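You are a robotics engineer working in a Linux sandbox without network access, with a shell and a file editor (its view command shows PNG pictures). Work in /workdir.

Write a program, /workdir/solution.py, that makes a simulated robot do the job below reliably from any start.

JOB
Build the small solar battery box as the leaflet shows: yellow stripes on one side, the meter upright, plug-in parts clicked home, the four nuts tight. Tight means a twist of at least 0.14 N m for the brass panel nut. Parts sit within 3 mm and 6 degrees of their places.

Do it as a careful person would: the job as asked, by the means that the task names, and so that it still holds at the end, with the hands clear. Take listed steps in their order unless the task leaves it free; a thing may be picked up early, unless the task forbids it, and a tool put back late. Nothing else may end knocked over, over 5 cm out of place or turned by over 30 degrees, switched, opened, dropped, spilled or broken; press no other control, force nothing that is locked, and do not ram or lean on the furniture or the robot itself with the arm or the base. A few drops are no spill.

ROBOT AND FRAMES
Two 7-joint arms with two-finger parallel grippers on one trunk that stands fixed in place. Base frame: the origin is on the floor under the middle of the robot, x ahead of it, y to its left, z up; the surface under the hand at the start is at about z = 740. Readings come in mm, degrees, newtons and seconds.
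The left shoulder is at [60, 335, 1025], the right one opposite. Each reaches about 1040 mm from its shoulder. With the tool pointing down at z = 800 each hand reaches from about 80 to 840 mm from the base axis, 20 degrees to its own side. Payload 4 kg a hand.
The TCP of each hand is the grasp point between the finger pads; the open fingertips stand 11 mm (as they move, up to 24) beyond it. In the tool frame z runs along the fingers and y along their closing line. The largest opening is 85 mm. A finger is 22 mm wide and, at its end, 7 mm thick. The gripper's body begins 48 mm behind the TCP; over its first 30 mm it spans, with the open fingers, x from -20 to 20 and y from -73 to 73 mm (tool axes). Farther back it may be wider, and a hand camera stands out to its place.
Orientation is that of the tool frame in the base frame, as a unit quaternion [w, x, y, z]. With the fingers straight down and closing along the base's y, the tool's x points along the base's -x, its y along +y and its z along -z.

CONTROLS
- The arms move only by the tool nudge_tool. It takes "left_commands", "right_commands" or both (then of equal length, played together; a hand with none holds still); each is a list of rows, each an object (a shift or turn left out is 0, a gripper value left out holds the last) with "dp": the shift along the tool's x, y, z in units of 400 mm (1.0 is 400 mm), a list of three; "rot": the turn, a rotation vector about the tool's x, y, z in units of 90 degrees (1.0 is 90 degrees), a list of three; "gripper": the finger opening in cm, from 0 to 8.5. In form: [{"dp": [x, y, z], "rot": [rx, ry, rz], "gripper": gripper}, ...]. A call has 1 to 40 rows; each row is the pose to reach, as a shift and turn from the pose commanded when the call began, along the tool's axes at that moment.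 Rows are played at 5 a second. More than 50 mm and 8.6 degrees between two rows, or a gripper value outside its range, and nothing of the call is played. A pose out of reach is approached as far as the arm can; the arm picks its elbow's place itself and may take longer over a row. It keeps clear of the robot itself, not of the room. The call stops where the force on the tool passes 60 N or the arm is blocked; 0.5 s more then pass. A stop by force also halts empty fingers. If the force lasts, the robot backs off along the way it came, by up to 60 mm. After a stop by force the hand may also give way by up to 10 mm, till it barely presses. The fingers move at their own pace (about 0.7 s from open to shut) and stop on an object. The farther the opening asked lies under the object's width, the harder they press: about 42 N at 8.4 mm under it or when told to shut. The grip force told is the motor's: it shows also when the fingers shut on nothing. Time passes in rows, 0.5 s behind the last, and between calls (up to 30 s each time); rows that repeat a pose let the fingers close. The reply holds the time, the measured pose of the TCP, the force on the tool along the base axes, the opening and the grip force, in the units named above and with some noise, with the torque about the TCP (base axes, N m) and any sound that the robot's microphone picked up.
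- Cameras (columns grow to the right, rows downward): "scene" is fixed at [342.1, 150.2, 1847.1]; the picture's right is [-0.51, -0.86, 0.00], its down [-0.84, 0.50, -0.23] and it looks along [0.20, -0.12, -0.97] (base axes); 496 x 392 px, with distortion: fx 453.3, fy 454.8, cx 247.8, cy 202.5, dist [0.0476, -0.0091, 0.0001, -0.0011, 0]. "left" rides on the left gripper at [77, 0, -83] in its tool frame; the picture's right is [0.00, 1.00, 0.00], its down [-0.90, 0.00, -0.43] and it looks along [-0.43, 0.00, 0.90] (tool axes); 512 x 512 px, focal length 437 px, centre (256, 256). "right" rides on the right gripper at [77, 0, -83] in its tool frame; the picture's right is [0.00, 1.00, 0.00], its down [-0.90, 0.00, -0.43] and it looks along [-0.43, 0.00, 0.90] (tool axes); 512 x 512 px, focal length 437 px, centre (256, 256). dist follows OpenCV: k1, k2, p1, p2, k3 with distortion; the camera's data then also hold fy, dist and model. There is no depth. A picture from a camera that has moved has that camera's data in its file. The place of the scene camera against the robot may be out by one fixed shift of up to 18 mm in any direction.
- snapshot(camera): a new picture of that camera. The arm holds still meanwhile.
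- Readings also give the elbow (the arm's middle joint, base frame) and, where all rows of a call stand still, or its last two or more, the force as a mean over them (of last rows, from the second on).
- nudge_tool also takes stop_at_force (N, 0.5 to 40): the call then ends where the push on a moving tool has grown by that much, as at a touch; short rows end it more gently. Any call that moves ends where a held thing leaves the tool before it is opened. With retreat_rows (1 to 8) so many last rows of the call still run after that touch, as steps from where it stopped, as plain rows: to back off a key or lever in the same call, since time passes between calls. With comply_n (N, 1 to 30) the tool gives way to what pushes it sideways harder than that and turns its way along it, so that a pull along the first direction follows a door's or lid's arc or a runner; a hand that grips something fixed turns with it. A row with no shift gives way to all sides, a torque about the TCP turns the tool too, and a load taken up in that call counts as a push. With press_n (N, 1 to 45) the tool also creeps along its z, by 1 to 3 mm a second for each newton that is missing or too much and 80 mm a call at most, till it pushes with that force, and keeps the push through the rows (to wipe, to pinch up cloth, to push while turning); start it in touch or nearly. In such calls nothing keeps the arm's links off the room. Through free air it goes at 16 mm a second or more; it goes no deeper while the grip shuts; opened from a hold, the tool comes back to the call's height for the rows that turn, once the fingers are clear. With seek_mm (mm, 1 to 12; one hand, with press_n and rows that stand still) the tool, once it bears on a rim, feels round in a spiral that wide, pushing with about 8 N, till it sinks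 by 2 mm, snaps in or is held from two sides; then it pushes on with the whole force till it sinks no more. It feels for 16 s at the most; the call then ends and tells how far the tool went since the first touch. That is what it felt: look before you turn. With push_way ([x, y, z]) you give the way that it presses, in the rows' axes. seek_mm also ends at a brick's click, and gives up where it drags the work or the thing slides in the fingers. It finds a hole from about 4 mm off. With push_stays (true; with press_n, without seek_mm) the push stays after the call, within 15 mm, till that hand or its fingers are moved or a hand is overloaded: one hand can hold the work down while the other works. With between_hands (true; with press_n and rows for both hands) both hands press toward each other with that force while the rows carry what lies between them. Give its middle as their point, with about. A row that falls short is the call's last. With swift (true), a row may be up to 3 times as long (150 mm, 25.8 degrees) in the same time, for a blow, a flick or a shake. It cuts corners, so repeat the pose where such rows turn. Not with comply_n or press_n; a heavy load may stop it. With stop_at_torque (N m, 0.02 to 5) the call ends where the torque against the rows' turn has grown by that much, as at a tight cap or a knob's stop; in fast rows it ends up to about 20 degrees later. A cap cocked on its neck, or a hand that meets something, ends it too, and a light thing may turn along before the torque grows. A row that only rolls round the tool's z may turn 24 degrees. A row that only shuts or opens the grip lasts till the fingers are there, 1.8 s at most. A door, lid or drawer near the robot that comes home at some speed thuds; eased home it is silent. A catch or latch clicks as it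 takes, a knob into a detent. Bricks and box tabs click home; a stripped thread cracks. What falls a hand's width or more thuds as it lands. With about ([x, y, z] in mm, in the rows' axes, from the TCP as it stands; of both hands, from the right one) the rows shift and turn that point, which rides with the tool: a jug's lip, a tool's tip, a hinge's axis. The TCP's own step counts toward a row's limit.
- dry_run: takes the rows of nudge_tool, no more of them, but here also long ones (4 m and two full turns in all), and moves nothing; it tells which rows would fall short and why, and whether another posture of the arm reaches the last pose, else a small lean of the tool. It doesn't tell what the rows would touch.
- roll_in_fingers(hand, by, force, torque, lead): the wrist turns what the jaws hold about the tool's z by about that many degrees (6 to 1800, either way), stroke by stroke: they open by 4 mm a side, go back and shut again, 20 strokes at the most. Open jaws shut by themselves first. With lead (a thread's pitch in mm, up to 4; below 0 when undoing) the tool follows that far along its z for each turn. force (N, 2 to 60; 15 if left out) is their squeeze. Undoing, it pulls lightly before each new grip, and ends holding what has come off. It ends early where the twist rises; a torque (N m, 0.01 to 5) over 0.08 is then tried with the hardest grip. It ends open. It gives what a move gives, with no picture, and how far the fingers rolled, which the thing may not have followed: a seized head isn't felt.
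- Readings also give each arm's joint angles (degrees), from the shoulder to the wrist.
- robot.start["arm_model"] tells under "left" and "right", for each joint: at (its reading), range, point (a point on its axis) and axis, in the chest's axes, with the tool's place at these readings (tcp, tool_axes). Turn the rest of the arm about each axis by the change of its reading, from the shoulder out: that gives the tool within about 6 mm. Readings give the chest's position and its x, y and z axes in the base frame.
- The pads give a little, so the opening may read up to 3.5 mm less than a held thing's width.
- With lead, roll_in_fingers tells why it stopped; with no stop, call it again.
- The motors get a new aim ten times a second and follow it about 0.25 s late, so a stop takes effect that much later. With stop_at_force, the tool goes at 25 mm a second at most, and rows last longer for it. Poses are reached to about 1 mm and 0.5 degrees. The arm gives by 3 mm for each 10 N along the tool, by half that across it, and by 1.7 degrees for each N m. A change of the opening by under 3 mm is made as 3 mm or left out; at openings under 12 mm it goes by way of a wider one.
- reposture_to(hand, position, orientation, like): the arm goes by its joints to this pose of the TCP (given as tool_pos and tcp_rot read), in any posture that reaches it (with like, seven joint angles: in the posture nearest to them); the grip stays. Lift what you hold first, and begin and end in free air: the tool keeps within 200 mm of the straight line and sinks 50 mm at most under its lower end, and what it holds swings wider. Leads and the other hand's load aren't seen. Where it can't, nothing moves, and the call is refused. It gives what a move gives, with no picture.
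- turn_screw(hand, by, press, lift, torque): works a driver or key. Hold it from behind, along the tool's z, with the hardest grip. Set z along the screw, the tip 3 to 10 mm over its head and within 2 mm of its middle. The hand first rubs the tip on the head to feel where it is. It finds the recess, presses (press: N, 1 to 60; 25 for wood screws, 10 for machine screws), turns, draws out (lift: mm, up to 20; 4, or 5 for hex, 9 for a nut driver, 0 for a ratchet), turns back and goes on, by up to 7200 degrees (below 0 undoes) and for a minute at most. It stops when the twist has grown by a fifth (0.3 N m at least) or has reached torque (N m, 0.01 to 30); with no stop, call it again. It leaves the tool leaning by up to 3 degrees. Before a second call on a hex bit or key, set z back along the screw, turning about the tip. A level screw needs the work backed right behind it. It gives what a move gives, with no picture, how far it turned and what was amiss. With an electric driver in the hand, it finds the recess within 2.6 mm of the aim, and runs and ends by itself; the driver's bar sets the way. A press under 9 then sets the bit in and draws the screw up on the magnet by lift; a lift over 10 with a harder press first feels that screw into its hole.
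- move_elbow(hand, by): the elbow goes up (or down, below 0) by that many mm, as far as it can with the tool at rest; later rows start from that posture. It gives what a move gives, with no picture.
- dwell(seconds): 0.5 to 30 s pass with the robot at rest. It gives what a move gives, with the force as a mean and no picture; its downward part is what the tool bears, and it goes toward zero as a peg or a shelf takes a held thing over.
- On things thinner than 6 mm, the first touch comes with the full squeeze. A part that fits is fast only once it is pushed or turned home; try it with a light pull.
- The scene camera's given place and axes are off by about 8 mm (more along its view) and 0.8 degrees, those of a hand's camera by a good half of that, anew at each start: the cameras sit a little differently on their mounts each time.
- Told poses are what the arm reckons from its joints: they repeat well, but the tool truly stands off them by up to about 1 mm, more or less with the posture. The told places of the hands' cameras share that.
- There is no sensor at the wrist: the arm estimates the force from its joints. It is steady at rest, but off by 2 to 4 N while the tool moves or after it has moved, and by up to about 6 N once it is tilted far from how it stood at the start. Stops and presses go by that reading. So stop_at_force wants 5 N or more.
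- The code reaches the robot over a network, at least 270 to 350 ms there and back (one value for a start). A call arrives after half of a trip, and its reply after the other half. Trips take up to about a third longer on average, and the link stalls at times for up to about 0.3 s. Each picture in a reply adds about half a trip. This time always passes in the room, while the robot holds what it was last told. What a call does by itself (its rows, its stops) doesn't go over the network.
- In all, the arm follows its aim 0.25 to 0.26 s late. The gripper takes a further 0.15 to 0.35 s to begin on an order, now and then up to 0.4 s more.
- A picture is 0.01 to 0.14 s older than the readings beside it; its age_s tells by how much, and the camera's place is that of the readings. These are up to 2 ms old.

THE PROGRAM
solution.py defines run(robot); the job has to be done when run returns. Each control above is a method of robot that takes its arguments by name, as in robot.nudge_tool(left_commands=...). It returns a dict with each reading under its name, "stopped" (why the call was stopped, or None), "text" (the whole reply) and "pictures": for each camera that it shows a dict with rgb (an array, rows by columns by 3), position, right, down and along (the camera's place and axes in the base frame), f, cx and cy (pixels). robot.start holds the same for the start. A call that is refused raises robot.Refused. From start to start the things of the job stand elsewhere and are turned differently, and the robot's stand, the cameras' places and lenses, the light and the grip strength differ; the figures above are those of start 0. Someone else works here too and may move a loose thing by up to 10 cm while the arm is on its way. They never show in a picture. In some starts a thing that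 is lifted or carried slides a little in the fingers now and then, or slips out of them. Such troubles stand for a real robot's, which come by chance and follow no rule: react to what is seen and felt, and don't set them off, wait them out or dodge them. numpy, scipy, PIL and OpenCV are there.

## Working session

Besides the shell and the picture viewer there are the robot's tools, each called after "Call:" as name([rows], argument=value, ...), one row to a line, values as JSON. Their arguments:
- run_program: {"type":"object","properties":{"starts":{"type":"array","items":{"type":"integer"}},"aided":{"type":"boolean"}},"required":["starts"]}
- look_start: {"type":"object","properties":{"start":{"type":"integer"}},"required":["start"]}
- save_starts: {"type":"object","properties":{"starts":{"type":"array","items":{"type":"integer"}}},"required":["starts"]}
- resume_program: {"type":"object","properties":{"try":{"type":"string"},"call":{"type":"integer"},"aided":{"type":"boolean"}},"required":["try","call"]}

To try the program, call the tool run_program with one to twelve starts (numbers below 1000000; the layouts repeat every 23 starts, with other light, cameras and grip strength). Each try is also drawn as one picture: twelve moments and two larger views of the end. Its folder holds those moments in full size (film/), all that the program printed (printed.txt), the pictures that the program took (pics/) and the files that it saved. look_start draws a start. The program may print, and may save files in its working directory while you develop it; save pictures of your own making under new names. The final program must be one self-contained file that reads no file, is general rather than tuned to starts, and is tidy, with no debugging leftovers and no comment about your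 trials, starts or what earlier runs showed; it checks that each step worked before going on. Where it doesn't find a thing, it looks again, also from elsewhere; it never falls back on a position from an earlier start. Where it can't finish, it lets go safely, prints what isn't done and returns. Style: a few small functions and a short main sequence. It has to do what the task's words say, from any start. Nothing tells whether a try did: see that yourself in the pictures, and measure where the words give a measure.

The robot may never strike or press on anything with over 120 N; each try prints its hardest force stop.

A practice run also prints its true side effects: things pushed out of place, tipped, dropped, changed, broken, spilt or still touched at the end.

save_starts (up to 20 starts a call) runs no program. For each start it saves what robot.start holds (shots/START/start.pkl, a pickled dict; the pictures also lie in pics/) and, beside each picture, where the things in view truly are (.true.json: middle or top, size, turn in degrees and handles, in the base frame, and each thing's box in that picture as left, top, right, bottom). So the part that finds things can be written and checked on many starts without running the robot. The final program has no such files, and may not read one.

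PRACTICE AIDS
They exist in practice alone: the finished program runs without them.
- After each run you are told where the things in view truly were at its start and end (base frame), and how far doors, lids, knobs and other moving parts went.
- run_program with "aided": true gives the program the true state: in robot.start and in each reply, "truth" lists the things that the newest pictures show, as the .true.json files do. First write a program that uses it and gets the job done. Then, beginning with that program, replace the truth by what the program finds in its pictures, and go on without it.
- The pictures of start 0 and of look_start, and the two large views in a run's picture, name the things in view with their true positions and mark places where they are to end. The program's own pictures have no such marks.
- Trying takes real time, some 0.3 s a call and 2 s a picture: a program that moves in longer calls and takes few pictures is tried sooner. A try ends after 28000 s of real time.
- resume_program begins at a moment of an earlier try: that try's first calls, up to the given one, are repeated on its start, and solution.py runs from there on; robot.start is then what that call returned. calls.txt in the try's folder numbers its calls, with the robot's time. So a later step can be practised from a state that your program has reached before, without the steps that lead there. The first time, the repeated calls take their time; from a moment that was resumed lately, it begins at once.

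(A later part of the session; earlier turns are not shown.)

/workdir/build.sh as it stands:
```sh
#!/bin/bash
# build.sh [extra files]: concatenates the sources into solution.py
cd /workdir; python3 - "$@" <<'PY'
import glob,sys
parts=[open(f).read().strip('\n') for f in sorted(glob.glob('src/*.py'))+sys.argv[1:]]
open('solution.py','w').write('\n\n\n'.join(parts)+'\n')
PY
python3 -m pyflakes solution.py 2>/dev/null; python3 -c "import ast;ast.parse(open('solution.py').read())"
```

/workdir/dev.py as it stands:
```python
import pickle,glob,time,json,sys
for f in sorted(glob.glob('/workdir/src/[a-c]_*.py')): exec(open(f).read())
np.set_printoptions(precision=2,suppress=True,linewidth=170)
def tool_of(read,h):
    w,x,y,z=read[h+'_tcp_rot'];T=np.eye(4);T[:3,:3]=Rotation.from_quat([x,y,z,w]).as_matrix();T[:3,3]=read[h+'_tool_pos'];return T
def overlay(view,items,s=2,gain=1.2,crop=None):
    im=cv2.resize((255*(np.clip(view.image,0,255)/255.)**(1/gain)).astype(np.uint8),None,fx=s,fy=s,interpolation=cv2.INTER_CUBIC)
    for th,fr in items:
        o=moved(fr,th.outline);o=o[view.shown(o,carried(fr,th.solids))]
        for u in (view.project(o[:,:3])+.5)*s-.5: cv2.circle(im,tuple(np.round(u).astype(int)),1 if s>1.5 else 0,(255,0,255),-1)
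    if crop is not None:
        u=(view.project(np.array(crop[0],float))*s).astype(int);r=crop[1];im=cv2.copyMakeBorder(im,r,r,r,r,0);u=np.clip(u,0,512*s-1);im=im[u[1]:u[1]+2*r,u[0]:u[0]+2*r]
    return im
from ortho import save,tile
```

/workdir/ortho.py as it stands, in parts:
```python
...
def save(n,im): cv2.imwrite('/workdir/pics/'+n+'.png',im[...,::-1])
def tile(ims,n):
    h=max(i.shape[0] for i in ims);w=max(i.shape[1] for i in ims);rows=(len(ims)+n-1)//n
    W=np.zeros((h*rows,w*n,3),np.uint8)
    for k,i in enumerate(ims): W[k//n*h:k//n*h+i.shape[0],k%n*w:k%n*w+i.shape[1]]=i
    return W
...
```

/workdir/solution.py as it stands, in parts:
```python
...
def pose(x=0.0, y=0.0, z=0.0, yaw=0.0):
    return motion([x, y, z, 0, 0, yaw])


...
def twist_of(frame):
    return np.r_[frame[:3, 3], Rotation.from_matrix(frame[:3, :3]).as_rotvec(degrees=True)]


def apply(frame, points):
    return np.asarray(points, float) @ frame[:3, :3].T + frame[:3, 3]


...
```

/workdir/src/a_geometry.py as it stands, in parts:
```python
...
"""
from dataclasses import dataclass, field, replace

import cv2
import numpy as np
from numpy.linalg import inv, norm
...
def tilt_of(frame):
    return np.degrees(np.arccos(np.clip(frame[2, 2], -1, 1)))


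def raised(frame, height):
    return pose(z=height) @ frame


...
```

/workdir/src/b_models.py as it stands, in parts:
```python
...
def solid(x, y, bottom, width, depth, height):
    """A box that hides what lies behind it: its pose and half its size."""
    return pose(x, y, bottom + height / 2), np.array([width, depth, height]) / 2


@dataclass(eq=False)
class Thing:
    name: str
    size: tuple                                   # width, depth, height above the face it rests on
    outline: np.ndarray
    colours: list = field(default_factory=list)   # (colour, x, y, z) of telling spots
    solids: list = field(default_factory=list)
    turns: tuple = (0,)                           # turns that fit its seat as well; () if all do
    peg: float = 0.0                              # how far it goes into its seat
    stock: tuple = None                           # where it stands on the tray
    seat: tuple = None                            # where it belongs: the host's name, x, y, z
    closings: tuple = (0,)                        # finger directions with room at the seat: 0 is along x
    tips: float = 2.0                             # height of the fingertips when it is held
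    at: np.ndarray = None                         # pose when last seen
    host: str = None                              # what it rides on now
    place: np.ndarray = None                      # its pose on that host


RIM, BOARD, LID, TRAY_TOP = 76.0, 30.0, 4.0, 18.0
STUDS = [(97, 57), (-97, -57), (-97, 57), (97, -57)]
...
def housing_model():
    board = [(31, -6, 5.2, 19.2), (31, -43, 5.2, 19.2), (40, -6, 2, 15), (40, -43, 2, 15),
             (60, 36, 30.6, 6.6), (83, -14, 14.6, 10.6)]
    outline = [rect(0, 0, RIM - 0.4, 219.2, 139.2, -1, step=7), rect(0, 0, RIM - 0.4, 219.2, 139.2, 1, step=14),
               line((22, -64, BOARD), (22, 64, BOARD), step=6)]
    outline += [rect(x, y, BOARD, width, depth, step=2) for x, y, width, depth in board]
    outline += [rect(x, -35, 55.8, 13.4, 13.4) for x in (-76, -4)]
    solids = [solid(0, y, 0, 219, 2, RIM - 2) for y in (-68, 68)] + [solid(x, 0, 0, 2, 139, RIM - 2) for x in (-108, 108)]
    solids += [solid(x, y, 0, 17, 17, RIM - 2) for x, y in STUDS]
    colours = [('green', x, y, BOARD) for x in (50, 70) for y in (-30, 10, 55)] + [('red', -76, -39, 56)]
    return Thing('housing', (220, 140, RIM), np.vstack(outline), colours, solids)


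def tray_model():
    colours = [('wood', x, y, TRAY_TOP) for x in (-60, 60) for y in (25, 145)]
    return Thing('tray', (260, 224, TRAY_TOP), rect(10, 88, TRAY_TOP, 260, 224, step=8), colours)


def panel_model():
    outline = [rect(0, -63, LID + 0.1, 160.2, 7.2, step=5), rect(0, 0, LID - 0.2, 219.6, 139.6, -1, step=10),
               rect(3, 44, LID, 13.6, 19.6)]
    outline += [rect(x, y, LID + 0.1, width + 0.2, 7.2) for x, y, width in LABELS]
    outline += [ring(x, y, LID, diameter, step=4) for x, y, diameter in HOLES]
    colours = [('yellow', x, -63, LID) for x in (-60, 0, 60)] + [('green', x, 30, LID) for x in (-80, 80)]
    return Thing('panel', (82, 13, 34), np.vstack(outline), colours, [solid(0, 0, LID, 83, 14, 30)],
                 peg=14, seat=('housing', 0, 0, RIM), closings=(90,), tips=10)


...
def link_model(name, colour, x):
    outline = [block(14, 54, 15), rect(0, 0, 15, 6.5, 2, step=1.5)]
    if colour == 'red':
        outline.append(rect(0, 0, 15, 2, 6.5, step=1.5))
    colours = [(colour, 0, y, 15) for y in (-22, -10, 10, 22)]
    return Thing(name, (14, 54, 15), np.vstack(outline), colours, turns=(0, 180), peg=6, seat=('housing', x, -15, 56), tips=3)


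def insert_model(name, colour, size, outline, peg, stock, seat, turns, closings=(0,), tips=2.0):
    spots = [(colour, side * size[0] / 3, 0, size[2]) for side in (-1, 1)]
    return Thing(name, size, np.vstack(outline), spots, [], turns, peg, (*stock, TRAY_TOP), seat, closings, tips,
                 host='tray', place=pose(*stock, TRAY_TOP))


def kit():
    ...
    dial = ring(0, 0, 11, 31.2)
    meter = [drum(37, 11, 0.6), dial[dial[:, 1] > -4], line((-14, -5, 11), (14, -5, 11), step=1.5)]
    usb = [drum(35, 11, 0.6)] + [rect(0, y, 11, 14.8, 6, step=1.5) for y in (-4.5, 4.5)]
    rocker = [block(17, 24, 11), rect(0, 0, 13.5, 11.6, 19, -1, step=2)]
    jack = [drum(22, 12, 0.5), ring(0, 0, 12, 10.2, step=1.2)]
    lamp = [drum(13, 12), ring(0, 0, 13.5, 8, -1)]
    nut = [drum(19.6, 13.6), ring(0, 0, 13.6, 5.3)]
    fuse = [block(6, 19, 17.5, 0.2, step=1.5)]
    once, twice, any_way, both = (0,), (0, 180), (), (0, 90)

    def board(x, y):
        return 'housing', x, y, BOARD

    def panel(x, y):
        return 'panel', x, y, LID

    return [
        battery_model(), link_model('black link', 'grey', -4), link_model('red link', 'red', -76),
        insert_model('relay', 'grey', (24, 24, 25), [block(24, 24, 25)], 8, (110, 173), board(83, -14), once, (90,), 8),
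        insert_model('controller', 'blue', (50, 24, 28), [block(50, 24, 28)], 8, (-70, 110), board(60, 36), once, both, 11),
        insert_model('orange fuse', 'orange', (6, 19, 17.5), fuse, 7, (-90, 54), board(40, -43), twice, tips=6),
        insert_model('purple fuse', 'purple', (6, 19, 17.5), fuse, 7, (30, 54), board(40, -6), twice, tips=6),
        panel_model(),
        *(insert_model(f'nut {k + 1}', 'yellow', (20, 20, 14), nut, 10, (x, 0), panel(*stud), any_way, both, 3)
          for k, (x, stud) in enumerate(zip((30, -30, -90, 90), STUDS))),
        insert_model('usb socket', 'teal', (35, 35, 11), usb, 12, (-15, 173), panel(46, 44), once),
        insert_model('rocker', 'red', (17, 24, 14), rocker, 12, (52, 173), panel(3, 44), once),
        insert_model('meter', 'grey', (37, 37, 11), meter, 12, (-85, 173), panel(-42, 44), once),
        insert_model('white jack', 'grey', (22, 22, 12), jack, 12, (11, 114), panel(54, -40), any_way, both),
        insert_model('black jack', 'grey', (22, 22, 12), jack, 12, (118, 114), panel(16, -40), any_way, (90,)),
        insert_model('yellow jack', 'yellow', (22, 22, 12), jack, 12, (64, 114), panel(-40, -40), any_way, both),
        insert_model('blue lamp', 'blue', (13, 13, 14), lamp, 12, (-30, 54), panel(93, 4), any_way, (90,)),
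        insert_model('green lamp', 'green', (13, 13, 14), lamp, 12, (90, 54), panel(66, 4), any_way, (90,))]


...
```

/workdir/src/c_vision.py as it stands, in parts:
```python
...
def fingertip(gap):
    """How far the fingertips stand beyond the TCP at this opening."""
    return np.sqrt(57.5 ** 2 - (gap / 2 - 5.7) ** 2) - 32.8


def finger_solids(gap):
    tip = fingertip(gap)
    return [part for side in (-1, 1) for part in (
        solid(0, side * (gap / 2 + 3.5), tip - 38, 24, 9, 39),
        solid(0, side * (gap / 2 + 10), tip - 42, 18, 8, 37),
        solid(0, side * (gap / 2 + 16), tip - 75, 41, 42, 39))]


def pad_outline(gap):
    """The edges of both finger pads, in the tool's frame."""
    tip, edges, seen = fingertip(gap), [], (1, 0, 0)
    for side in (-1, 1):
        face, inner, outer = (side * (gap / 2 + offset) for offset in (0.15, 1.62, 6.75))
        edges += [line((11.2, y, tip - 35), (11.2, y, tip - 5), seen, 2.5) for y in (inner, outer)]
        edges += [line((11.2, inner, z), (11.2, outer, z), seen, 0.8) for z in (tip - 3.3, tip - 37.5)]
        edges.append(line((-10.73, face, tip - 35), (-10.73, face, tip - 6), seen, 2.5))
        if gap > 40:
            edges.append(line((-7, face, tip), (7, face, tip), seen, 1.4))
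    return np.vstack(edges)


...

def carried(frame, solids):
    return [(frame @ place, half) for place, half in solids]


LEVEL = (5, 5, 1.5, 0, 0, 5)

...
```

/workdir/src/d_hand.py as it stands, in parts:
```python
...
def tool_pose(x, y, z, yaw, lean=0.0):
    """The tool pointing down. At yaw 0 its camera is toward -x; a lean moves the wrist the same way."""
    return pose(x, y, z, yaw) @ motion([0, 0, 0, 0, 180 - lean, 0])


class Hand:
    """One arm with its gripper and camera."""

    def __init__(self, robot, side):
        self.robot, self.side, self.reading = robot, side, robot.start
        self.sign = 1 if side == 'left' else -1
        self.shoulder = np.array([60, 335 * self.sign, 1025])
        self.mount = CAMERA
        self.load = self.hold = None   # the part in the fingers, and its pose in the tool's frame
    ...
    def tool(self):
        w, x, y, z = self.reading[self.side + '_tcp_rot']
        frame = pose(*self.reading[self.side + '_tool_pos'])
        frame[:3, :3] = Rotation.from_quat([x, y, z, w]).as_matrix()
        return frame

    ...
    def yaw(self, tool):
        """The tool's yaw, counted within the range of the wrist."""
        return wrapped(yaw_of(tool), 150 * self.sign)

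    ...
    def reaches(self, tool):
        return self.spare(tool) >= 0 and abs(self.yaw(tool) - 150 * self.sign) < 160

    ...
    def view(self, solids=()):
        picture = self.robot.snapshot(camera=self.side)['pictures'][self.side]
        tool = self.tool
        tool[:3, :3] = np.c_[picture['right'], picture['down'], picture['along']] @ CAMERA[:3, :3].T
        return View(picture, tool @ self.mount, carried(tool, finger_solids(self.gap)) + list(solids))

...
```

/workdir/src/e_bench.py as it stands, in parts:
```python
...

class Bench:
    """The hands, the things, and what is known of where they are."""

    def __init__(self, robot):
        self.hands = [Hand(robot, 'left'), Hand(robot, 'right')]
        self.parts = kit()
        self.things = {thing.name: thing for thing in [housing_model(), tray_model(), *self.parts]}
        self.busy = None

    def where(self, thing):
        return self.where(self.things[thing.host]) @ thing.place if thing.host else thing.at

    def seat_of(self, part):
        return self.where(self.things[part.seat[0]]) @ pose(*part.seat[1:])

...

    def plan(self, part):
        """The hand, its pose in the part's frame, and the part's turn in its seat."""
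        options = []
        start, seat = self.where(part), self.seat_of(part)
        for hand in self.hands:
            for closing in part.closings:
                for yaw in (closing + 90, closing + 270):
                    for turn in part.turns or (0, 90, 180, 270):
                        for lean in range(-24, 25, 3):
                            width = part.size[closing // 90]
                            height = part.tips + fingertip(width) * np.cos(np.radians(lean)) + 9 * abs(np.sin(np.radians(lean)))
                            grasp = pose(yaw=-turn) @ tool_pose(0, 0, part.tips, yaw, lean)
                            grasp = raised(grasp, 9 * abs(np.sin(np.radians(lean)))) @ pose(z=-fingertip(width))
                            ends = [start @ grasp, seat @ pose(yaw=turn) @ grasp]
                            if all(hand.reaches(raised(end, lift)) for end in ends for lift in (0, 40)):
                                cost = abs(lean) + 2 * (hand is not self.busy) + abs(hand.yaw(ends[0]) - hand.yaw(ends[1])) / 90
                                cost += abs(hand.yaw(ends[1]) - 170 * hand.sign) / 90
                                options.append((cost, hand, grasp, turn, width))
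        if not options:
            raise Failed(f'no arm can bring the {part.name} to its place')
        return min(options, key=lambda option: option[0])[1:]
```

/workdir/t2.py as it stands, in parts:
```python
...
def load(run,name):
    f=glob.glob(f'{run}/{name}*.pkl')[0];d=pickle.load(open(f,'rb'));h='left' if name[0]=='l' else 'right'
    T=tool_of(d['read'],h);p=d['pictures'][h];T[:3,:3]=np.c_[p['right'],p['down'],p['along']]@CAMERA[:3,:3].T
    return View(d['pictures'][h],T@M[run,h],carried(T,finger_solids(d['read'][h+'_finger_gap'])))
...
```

View /workdir/pics/m.png

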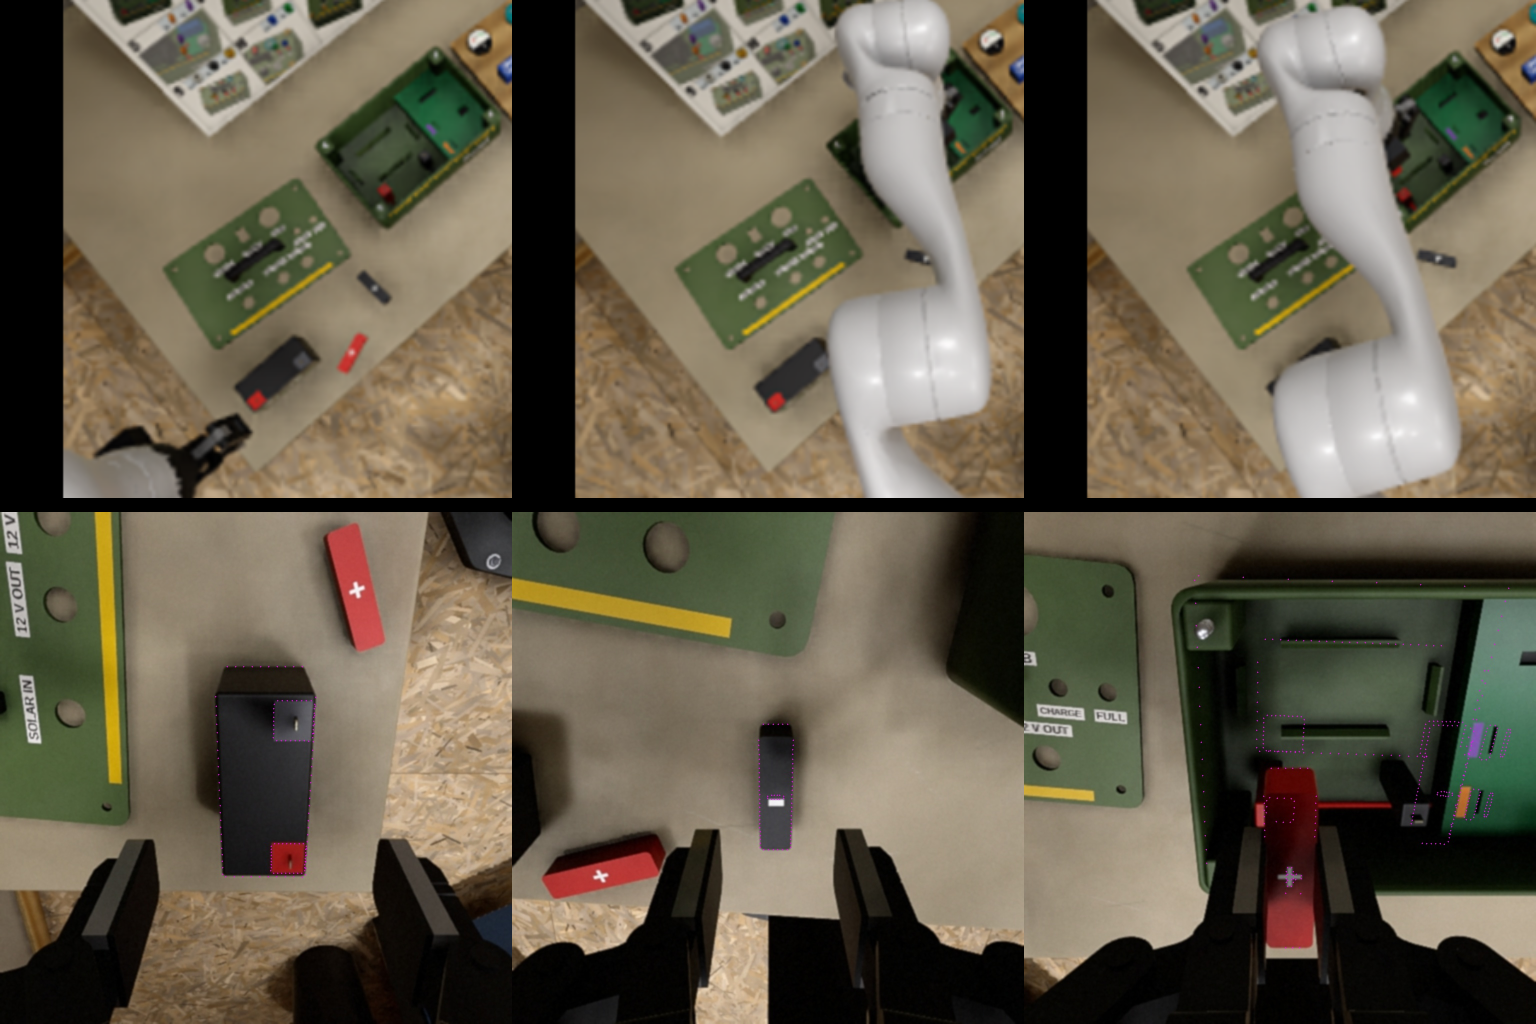

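```bash
cd /workdir
cat > plan_t.py <<'EOF'
from dev import *
import json
# needed stretch for vertical grasp of tray parts, all layouts
for s in range(23):
    T={}
    for f in glob.glob(f'shots/{s}/pics/*.true.json'):
        for t in json.load(open(f))['things']: T[t['name']]=t
    H=T['green project housing'];p=T.get('purple blade fuse')
    if not p: print(s,'no fuse');continue
    tr=pose(*p['centre'][:2],740,p['yaw'])@pose(-30,-54)
    out=[]
    for x,y,z in ((110,173,51),(-85,173,45),(-15,173,45),(52,173,45),(-70,110,54)):
        w=apply(tr,[x,y,z+310+25]);out.append([round(norm(w-[60,sg*335,1025])) for sg in (1,-1)])
    print(s,H['centre'][:2],twist_of(inv(pose(*H['centre'][:2],740,H['yaw']))@tr).round()[[0,1,5]],out)
EOF
python3 plan_t.py
```

```text
0 [663.0, 86.0] [ 247. -129.   -3.] [[939, 727], [803, 740], [849, 729], [896, 725], [767, 678]]
1 [663.0, 15.0] [ 246. -128.   -7.] [[990, 718], [853, 724], [899, 715], [946, 713], [817, 661]]
2 [663.0, 86.0] [ 269. -105.   11.] [[953, 772], [791, 745], [847, 749], [903, 759], [768, 684]]
3 [663.0, 86.0] [ 266. -136.    1.] [[945, 729], [798, 728], [848, 722], [899, 723], [767, 665]]
4 [663.0, 86.0] [ 251. -112.    0.] [[950, 749], [809, 754], [857, 746], [905, 745], [775, 692]]
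5 [628.0, 192.0] [237. -97.  -1.] [[860, 747], [737, 787], [778, 767], [820, 754], [696, 724]]
6 [663.0, 86.0] [ 242. -107.   -4.] [[950, 746], [818, 764], [862, 751], [908, 745], [781, 701]]
7 [693.0, 52.0] [ 260. -127.    2.] [[983, 753], [837, 747], [887, 743], [937, 745], [805, 684]]
8 [663.0, 86.0] [ 267. -102.    6.] [[960, 769], [807, 754], [860, 753], [913, 759], [779, 692]]
9 [663.0, 157.0] [ 272. -123.    4.] [[911, 756], [768, 763], [817, 754], [866, 752], [735, 700]]
10 [698.0, 50.0] [ 257. -127.   -6.] [[1001, 758], [868, 766], [913, 757], [959, 754], [831, 703]]
11 [698.0, 121.0] [ 254. -119.    0.] [[953, 781], [819, 792], [864, 782], [911, 778], [782, 729]]
12 [628.0, 192.0] [ 249. -109.    3.] [[857, 743], [722, 770], [767, 754], [814, 745], [686, 707]]
13 [663.0, 86.0] [ 273. -127.    5.] [[951, 744], [797, 731], [850, 729], [903, 734], [769, 669]]
14 [663.0, 86.0] [ 244. -122.   -1.] [[939, 737], [800, 746], [847, 737], [895, 734], [765, 684]]
15 [663.0, 157.0] [ 280. -128.    7.] [[910, 756], [760, 754], [811, 749], [863, 750], [730, 692]]
16 [663.0, 157.0] [ 244. -105.   -7.] [[912, 752], [797, 794], [835, 773], [874, 759], [754, 731]]
17 [663.0, 86.0] [ 253. -133.    0.] [[938, 729], [795, 734], [844, 726], [893, 724], [762, 671]]
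18 [698.0, 121.0] [ 269. -135.    0.] [[955, 766], [817, 774], [863, 765], [911, 763], [782, 711]]
19 [698.0, 121.0] [ 255. -118.    2.] [[953, 785], [815, 791], [862, 783], [909, 781], [780, 728]]
20 [663.0, 157.0] [ 256. -108.   -1.] [[914, 762], [785, 786], [828, 771], [873, 763], [746, 723]]
21 [628.0, 192.0] [265. -82.   8.] [[882, 778], [738, 786], [787, 778], [836, 775], [706, 724]]
22 [698.0, 51.0] [ 247. -110.   -3.] [[1000, 778], [865, 781], [911, 774], [957, 773], [829, 718]]
```

```bash
cd /workdir && python3 - <<'EOF'
s=open('src/c_vision.py').read()
a=s.index("def finger_solids");b=s.index("def pad_outline")
s=s[:a]+'''def finger_solids(gap, margin=0.0):
    tip = fingertip(gap)
    return [(place, half + margin) for side in (-1, 1) for place, half in (
        solid(0, side * (gap / 2 + 3.5), tip - 38, 22, 7, 38),
        solid(0, side * (gap / 2 + 10), tip - 42, 16, 6, 36),
        solid(0, side * (gap / 2 + 13), tip - 75, 39, 36, 37))]


'''+s[b:]
s=s.replace('''def carried(frame, solids):
    return [(frame @ place, half) for place, half in solids]


''','')
open('src/c_vision.py','w').write(s)

s=open('src/b_models.py').read()
s=s.replace('''    """A box that hides what lies behind it: its pose and half its size."""
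    return pose(x, y, bottom + height / 2), np.array([width, depth, height]) / 2
''','''    """A box that stands in the way of sight or fingers: its pose and half its size."""
    return pose(x, y, bottom + height / 2), np.array([width, depth, height]) / 2


def carried(frame, solids):
    return [(frame @ place, half) for place, half in solids]
''')
s=s.replace("    solids: list = field(default_factory=list)\n","    solids: list = field(default_factory=list)    # what hides parts of its own outline\n    bulk: list = field(default_factory=list)      # what the fingers must keep off\n")
s=s.replace("    closings: tuple = (0,)                        # finger directions with room at the seat: 0 is along x\n","    closings: tuple = (0, 90)                     # how the fingers may close on it: 0 is along x\n")
s=s.replace("    return Thing('housing', (220, 140, RIM), np.vstack(outline), colours, solids)",
"""    bulk = [solid(0, y, 0, 220, 3, RIM) for y in (-68.5, 68.5)] + [solid(x, 0, 0, 3, 140, RIM) for x in (-108.5, 108.5)]
    bulk += [solid(x, y, 0, *size) for x, y in STUDS for size in ((17, 17, RIM), (5, 5, RIM + 14))]
    bulk += [solid(x, -35, 0, 13, 13, 56) for x in (-76, -4)] + [solid(65, 0, 0, 86, 134, BOARD)]
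    return Thing('housing', (220, 140, RIM), np.vstack(outline), colours, solids, bulk)""")
s=s.replace("step=8), colours)","step=8), colours,\n                 bulk=[solid(10, 88, 0, 260, 224, TRAY_TOP)])")
s=s.replace("""colours, [solid(0, 0, LID, 83, 14, 30)],
                 peg=14,""","""colours, [solid(0, 0, LID, 83, 14, 30)],
                 [solid(0, 0, 0, 220, 140, LID), solid(0, 0, LID, 82, 13, 30)], peg=14,""")
s=s.replace("np.vstack(outline), colours,\n                 peg=8,","np.vstack(outline), colours, bulk=[solid(0, 0, 0, 97, 43, 52)],\n                 peg=8,")
s=s.replace("colours, turns=(0, 180), peg=6, seat=('housing', x, -15, 56), tips=3)","colours, bulk=[solid(0, 0, 0, 14, 54, 15)],\n                 turns=(0, 180), peg=6, seat=('housing', x, -15, 56), closings=(0,), tips=3)")
s=s.replace("""def insert_model(name, colour, size, outline, peg, stock, seat, turns, closings=(0,), tips=2.0):""","def insert_model(name, colour, size, outline, peg, stock, seat, turns, closings=(0, 90), tips=2.0):")
s=s.replace("spots, [], turns, peg, (*stock, TRAY_TOP), seat, closings, tips,\n                 host='tray',","spots, [], [solid(0, 0, 0, *size)], turns, peg, seat, closings, tips,\n                 host='tray',")
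s=s.replace("    stock: tuple = None                           # where it stands on the tray\n","")
s=s.replace("once, twice, any_way, both = (0,), (0, 180), (), (0, 90)","once, twice, any_way = (0,), (0, 180), ()")
s=s.replace("once, (90,), 8)","once, tips=8)").replace("once, both, 11)","once, tips=11)").replace("twice, tips=6)","twice, (0,), 6)").replace("any_way, both, 3)","any_way, tips=3)").replace("any_way, both)","any_way)").replace("any_way, (90,))","any_way)")
open('src/b_models.py','w').write(s)

s=open('src/d_hand.py').read()
s=s.replace("finger_solids(self.gap))","finger_solids(self.gap, 1.2))")
s=s.replace('''class Hand:''','''@cache
def hand_points(gap):
    """Points all over the fingers, the gripper's body and the camera."""
    points = []
    for place, half in finger_solids(gap) + [solid(0, 0, -120, 60, 90, 65), solid(77, 0, -100, 44, 50, 36)]:
        axes = [np.linspace(-size, size, int(np.clip(size / 3, 2, 6))) for size in half]
        points.append(apply(place, np.stack(np.meshgrid(*axes), -1).reshape(-1, 3)))
    return np.vstack(points)


def clearance(tool, gap, solids):
    """The least distance between the hand and the solids; below 0 where it would go into one."""
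    points = apply(tool, hand_points(gap))
    near = [(place, half) for place, half in solids if norm(place[:3, 3] - tool[:3, 3]) < norm(half) + 150]
    return min([(abs((points - place[:3, 3]) @ place[:3, :3]) - half).max(1).min() for place, half in near] + [99])


class Hand:''')
open('src/d_hand.py','w').write(s)
s=open('src/a_geometry.py').read().replace("field, replace\n","field, replace\nfrom functools import cache\nfrom itertools import product\n");open('src/a_geometry.py','w').write(s)

s=open('src/e_bench.py').read()
a=s.index("    def plan(self, part)")
s=s[:a]+'''    def obstacles(self, part):
        return [box for thing in self.things.values() if thing is not part for box in carried(self.where(thing), thing.bulk)]

    def plan(self, part, start, goals):
        """The best way to bring a part from its start to one of the goals with one grip, or None."""
        options, solids = [], self.obstacles(part)
        for hand, goal, (grasp, width, lean) in product(self.hands, goals, grasps(part)):
            ends = start @ grasp, goal @ grasp
            if all(hand.reaches(raised(end, lift)) for end in ends for lift in (0, 40)):
                cost = abs(lean) + 3 * (hand is not self.busy) + sum(abs(hand.yaw(end) - 160 * hand.sign) for end in ends) / 90
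                options.append((cost, Way(hand, grasp, width, goal)))
        best, least = None, np.inf
        for cost, way in sorted(options, key=lambda option: option[0]):
            if cost >= least:
                break
            room = min(clearance(start @ way.grasp, way.width + 10, solids), clearance(way.goal @ way.grasp, way.width + 4, solids))
            cost += 4 * max(0, 1.5 - room)
            if room > -1.5 and cost < least:
                best, least = way, cost
        return best

    def seats(self, part):
        return [self.seat_of(part) @ pose(yaw=turn) for turn in part.turns or (0, 90, 180, 270)]
'''
s=s.replace('''class Bench:''','''@dataclass
class Way:
    hand: Hand
    grasp: np.ndarray   # the tool's pose in the part's frame
    width: float
    goal: np.ndarray


def grasps(part):
    """The tool's poses in the part's frame, each with the width it grips and its lean."""
    for closing, side, lean in product(part.closings, (90, 270), range(-24, 25, 3)):
        width = part.size[closing // 90]
        tips = tool_pose(0, 0, part.tips + 11 * abs(np.sin(np.radians(lean))), closing + side, lean)
        yield tips @ pose(z=-fingertip(width)), width, lean


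class Bench:''')
open('src/e_bench.py','w').write(s)
EOF
cat > plan_t.py <<'EOF'
import glob,json,time,sys
for f in sorted(glob.glob('/workdir/src/[a-e]_*.py')): exec(open(f).read())
class R: start={}
def setup(s):
    T={}
    for f in glob.glob(f'shots/{s}/pics/*.true.json'):
        for t in json.load(open(f))['things']: T[t['name']]=t
    b=Bench(R);P=lambda n:pose(*T[n]['centre'][:2],740,T[n]['yaw']) if n in T else pose(520,420,740,-67)
    for k,n in {'housing':'green project housing','panel':'green top panel','battery':'small lead battery','red link':'red terminal link','black link':'black terminal link'}.items(): b.things[k].at=P(n)
    b.things['tray'].at=P('purple blade fuse')@pose(-30,-54);return b
if __name__=='__main__':
  for s in range(23):
    b=setup(s);out=[];t=time.time()
    for p in b.parts:
        if p.name=='relay': b.things['housing'].at=b.things['housing'].at@pose(0,-82)
        w=b.plan(p,b.where(p),b.seats(p))
        if w is None: out.append(p.name[:3]+':--');p.host=p.seat[0];p.place=pose(*p.seat[1:]);continue
        b.busy=w.hand;room=clearance(w.goal@w.grasp,w.width+4,b.obstacles(p));r0=clearance(b.where(p)@w.grasp,w.width+10,b.obstacles(p))
        out.append(f"{p.name[:3]}:{w.hand.side[0]}{w.hand.yaw(w.goal@w.grasp):.0f}"+(f"/{180-tilt_of(w.grasp):.0f}" if tilt_of(w.grasp)<179 else '')+(f"!{room:.1f},{r0:.1f}" if min(room,r0)<1.4 else ''))
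        p.host=p.seat[0];p.place=inv(b.where(b.things[p.host]))@w.goal
    print(s,' '.join(out),round(time.time()-t))
EOF
python3 plan_t.py
```

```text
0 bat:l102 bla:l192 red:l192 rel:r-168/3!-0.0,8.8 con:r-78 ora:r-168 pur:r-168 pan:l102 nut:r-168 nut:r-168 nut:l192 nut:r-168 usb:r-168/3 roc:r-168/3 met:r-168/6 whi:r-168 bla:r-78 yel:r-168 blu:r-168 gre:r-168 1
1 bat:l102 bla:l192 red:l192 rel:r-168!0.0,8.8 con:r-78 ora:r-168 pur:r-168 pan:l102 nut:r-168 nut:r-168 nut:r-168/3 nut:r-168 usb:r-168 roc:r-168 met:r-168/3 whi:r-168 bla:r-78 yel:r-168 blu:r-168 gre:r-168 1
2 bat:l102 bla:l192 red:l192 rel:r-168/9!-0.0,8.8 con:r-78 ora:r-168 pur:r-168 pan:l102 nut:r-168 nut:r-168 nut:l192 nut:r-168 usb:r-168/6 roc:r-168/9 met:r-168/6 whi:r-168 bla:r-78 yel:r-168 blu:r-168 gre:r-168 1
3 bat:l102 bla:l192 red:l192 rel:r-168/3!-0.0,8.8 con:r-78 ora:r-168 pur:r-168 pan:l102 nut:r-168 nut:r-168 nut:l192 nut:r-168 usb:r-168 roc:r-168 met:r-168/3 whi:r-168 bla:r-78 yel:r-168 blu:r-168 gre:r-168 0
4 bat:l102 bla:l192 red:l192 rel:r-168/6!0.0,8.8 con:r-78 ora:r-168 pur:r-168 pan:l102 nut:r-168 nut:r-168 nut:l192 nut:r-168 usb:r-168/6 roc:r-168/6 met:r-168/6 whi:r-168 bla:r-78 yel:r-168 blu:r-168 gre:r-168 0
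5 bat:l282 bla:l192 red:l192 rel:r-168/6!-0.0,8.8 con:l102 ora:l192!2.9,-1.5 pur:l192 pan:l102 nut:l192 nut:l192 nut:l192 nut:r-168 usb:r-168/9 roc:r-168/9 met:l192/3 whi:r-168 bla:r-78 yel:r-168 blu:r-168 gre:r-168 1
6 bat:l102 bla:l192 red:l192 rel:r-168/6!0.0,8.8 con:r-78 ora:r-168 pur:r-168 pan:l102 nut:r-168 nut:r-168 nut:l192 nut:r-168 usb:r-168/6 roc:r-168/6 met:r-168/9 whi:r-168 bla:r-78 yel:r-168 blu:r-168 gre:r-168 1
7 bat:l100 bla:l190 red:l190 rel:r-170/6!-0.0,8.8 con:r-80 ora:r-170 pur:r-170 pan:l100 nut:r-170 nut:r-170 nut:l190 nut:r-170 usb:r-170/6 roc:r-170/6 met:r-170/6 whi:r-170 bla:r-80 yel:r-170 blu:r-170 gre:r-170 0
8 bat:l282 bla:l192 red:l192 rel:r-168/9!-0.0,8.8 con:r-78 ora:r-168 pur:r-168 pan:l102 nut:r-168 nut:r-168 nut:l192 nut:r-168 usb:r-168/6 roc:r-168/9 met:r-168/6 whi:r-168 bla:r-78 yel:r-168 blu:r-168 gre:r-168 0
9 bat:l102 bla:l192 red:l192 rel:r-168/6!-0.0,8.8 con:r-78 ora:r-168 pur:r-168 pan:l102 nut:r-168/3 nut:r-168/3 nut:l192 nut:r-168 usb:r-168/6 roc:r-168/9 met:r-168/15 whi:r-168 bla:r-78 yel:r-168 blu:r-168 gre:r-168 0
10 bat:l102 bla:l192 red:l192 rel:r-168/9!-0.0,8.8 con:r-78 ora:r-168 pur:r-168 pan:l102 nut:r-168 nut:r-168 nut:l192/6 nut:r-168 usb:r-168/6 roc:r-168/6 met:r-168/9 whi:r-168 bla:r-78 yel:r-168 blu:r-168 gre:r-168 1
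11 bat:l102 bla:l192 red:l192 rel:r-168/12!-0.0,8.8 con:r-168/3!1.1,12.6 ora:r-168 pur:r-168 pan:l102 nut:r-168/6 nut:r-168/3 nut:l192 nut:r-168 usb:r-168/12 roc:r-168/12 met:r-168/15 whi:r-168 bla:r-78 yel:r-168 blu:r-168 gre:r-168 0
12 bat:l102 bla:l192 red:l192 rel:r-168/6!-0.0,8.8 con:r-78 ora:r-168 pur:r-168 pan:l102 nut:l192 nut:l192 nut:l192 nut:r-168 usb:r-168/6 roc:r-168/9 met:l192 whi:r-168 bla:r-78 yel:r-168 blu:r-168 gre:r-168 1
13 bat:l102 bla:l192 red:l192 rel:r-168/6!0.0,8.8 con:r-78 ora:r-168 pur:r-168 pan:l102 nut:r-168 nut:r-168 nut:l192 nut:r-168 usb:r-168/3 roc:r-168/3 met:r-168/3 whi:r-168 bla:r-78 yel:r-168 blu:r-168 gre:r-168 0
14 bat:l102 bla:l192 red:l192 rel:r-168/3!-0.0,8.8 con:r-78 ora:r-168 pur:r-168 pan:l102 nut:r-168 nut:r-168 nut:l192 nut:r-168 usb:r-168/3 roc:r-168/3 met:r-168/6 whi:r-168 bla:r-78 yel:r-168 blu:r-168 gre:r-168 0
15 bat:l102 bla:l192 red:l192 rel:r-168/6!-0.0,8.8 con:r-78 ora:r-168 pur:r-168 pan:l102 nut:r-168/3 nut:r-168/3 nut:l192 nut:r-168 usb:r-168/6 roc:r-168/9 met:r-168/15 whi:r-168 bla:r-78 yel:r-168 blu:r-168 gre:r-168 0
16 bat:l102 bla:l192 red:l192 rel:r-168/6!-0.0,8.8 con:r-168/3!1.1,13.0 ora:r-168 pur:r-168 pan:l102 nut:l192/3 nut:l192 nut:l192 nut:r-168 usb:r-168/9 roc:r-168/9 met:r-168/15 whi:r-168 bla:r-78 yel:r-168 blu:r-168 gre:r-168 1
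17 bat:l102 bla:l192 red:l192 rel:r-168/3!-0.0,8.8 con:r-78 ora:r-168 pur:r-168 pan:l102 nut:r-168 nut:r-168 nut:l192 nut:r-168 usb:r-168/3 roc:r-168/3 met:r-168/3 whi:r-168 bla:r-78 yel:r-168 blu:r-168 gre:r-168 0
18 bat:l102 bla:l192 red:l192 rel:r-168/9!-0.0,8.8 con:r-78/3 ora:r-168 pur:r-168 pan:l102 nut:r-168/6 nut:r-168/3 nut:l192 nut:r-168 usb:r-168/9 roc:r-168/9 met:r-168/15 whi:r-168 bla:r-78 yel:r-168 blu:r-168 gre:r-168 0
19 bat:l102 bla:l192 red:l192 rel:r-168/12!-0.0,8.8 con:r-168/3!1.1,9.8 ora:r-168 pur:r-168 pan:l102 nut:r-168/6 nut:r-168/3 nut:l192 nut:r-168 usb:r-168/12 roc:r-168/12 met:r-168/15 whi:r-168/3 bla:r-78/3 yel:r-168/3 blu:r-168 gre:r-168 0
20 bat:l102 bla:l192 red:l192 rel:r-168/9!-0.0,8.8 con:r-78 ora:r-168 pur:r-168 pan:l102 nut:r-168/3 nut:r-168/3 nut:l192 nut:r-168 usb:r-168/9 roc:r-168/9 met:r-168/15 whi:r-168 bla:r-78 yel:r-168 blu:r-168 gre:r-168 0
21 bat:l102 bla:l192 red:l192 rel:r-168/12!-0.0,8.8 con:l102 ora:l192 pur:r-168 pan:l102 nut:l192 nut:l192 nut:l192 nut:r-168 usb:r-168/12 roc:r-168/9 met:l192/6 whi:r-168 bla:r-78 yel:r-168 blu:r-168 gre:r-168 1
22 bat:l102 bla:l192/24!3.4,-1.4 red:l192 rel:r-168/12!-0.0,8.8 con:r-78 ora:r-168 pur:r-168 pan:l102 nut:r-168 nut:r-168 nut:l192/6 nut:r-168 usb:r-168/9 roc:r-168/9 met:r-168/12 whi:r-168 bla:r-78 yel:r-168 blu:r-168 gre:r-168 1
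```

```bash
cd /workdir && python3 - <<'EOF'
s=open('src/d_hand.py').read()
s=s.replace("axes = [np.linspace(-size, size, int(np.clip(size / 3, 2, 6))) for size in half]","axes = [np.linspace(-size, size, count) for size, count in zip(half, (5, 7, 5))]")
open('src/d_hand.py','w').write(s)
EOF
cat > t5.py <<'EOF'
from plan_t import *
from ortho import save,tile
ims=[]
for s in (22,16,7,21,1,5,9,19):
    b=setup(s);im=np.full((400,380,3),200,np.uint8)
    for t in b.things.values():
        for pl,h in carried(b.where(t),t.bulk):
            c=apply(pl,[[a*h[0],d*h[1],0] for a,d in((-1,-1),(1,-1),(1,1),(-1,1))])
            cv2.polylines(im,[np.c_[(560-c[:,1])*.6,(900-c[:,0])*.6].astype(np.int32)],True,(255,0,0) if 'red l' in t.name else (0,0,0))
    cv2.putText(im,str(s),(5,20),0,.7,(0,0,255));ims.append(im)
save('m',tile(ims,4))
EOF
python3 t5.py; python3 plan_t.py | grep -oE "^[0-9]+|[a-z]{3}:[^ ]*[!-][!-]?[0-9.,-]*" | grep -E "^[0-9]|!|--" | tr '\n' ' '
```

```text
0 rel:r-168/3!-1.0,8.8 gre:r-78!1.0,2.3 1 rel:r-78!0.3,8.8 gre:r-78!1.0,2.3 2 rel:r-168/9!-1.0,8.8 gre:r-78!1.0,2.3 3 rel:r-168/3!-1.0,8.8 gre:r-78!1.0,2.3 4 rel:r-168/6!-1.0,8.8 gre:r-78!1.0,2.3 5 rel:r-168/6!-1.0,8.8 ora:l192!2.9,-1.5 gre:r-78!1.0,2.3 6 rel:r-168/6!-1.0,8.8 gre:r-78!1.0,2.3 7 rel:r-170/6!-1.0,8.8 gre:r-80!1.0,2.3 8 rel:r-168/9!-1.0,8.8 gre:r-78!1.0,2.3 9 rel:r-168/6!-1.0,8.8 gre:r-78!1.0,2.3 10 rel:r-168/9!-1.0,8.8 gre:r-78!1.0,2.3 11 rel:r-168/12!-1.0,8.8 con:r-168/3!1.1,12.6 gre:r-78!1.0,2.3 12 rel:r-168/6!-1.0,8.8 gre:r-78!1.0,2.3 13 rel:r-168/6!-1.0,8.8 gre:r-78!1.0,2.3 14 rel:r-168/3!-1.0,8.8 gre:r-78!1.0,2.3 15 rel:r-168/6!-1.0,8.8 gre:r-78!1.0,2.3 16 rel:r-168/6!-1.0,8.8 con:r-168/3!1.1,13.0 gre:r-78!1.0,2.3 17 rel:r-168/3!-1.0,8.8 gre:r-78!1.0,2.3 18 rel:r-168/9!-1.0,8.8 gre:r-78!1.0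,2.3 19 rel:r-168/12!-1.0,8.8 con:r-168/3!1.1,9.9 gre:r-78!1.0,2.3 20 rel:r-168/9!-1.0,8.8 gre:r-78!1.0,2.3 21 rel:r-168/12!-1.0,8.8 gre:r-78!1.0,2.3 22 bla:l192/24!3.4,-0.4 rel:r-168/12!-1.0,8.8 gre:r-78!1.0,2.3 
```

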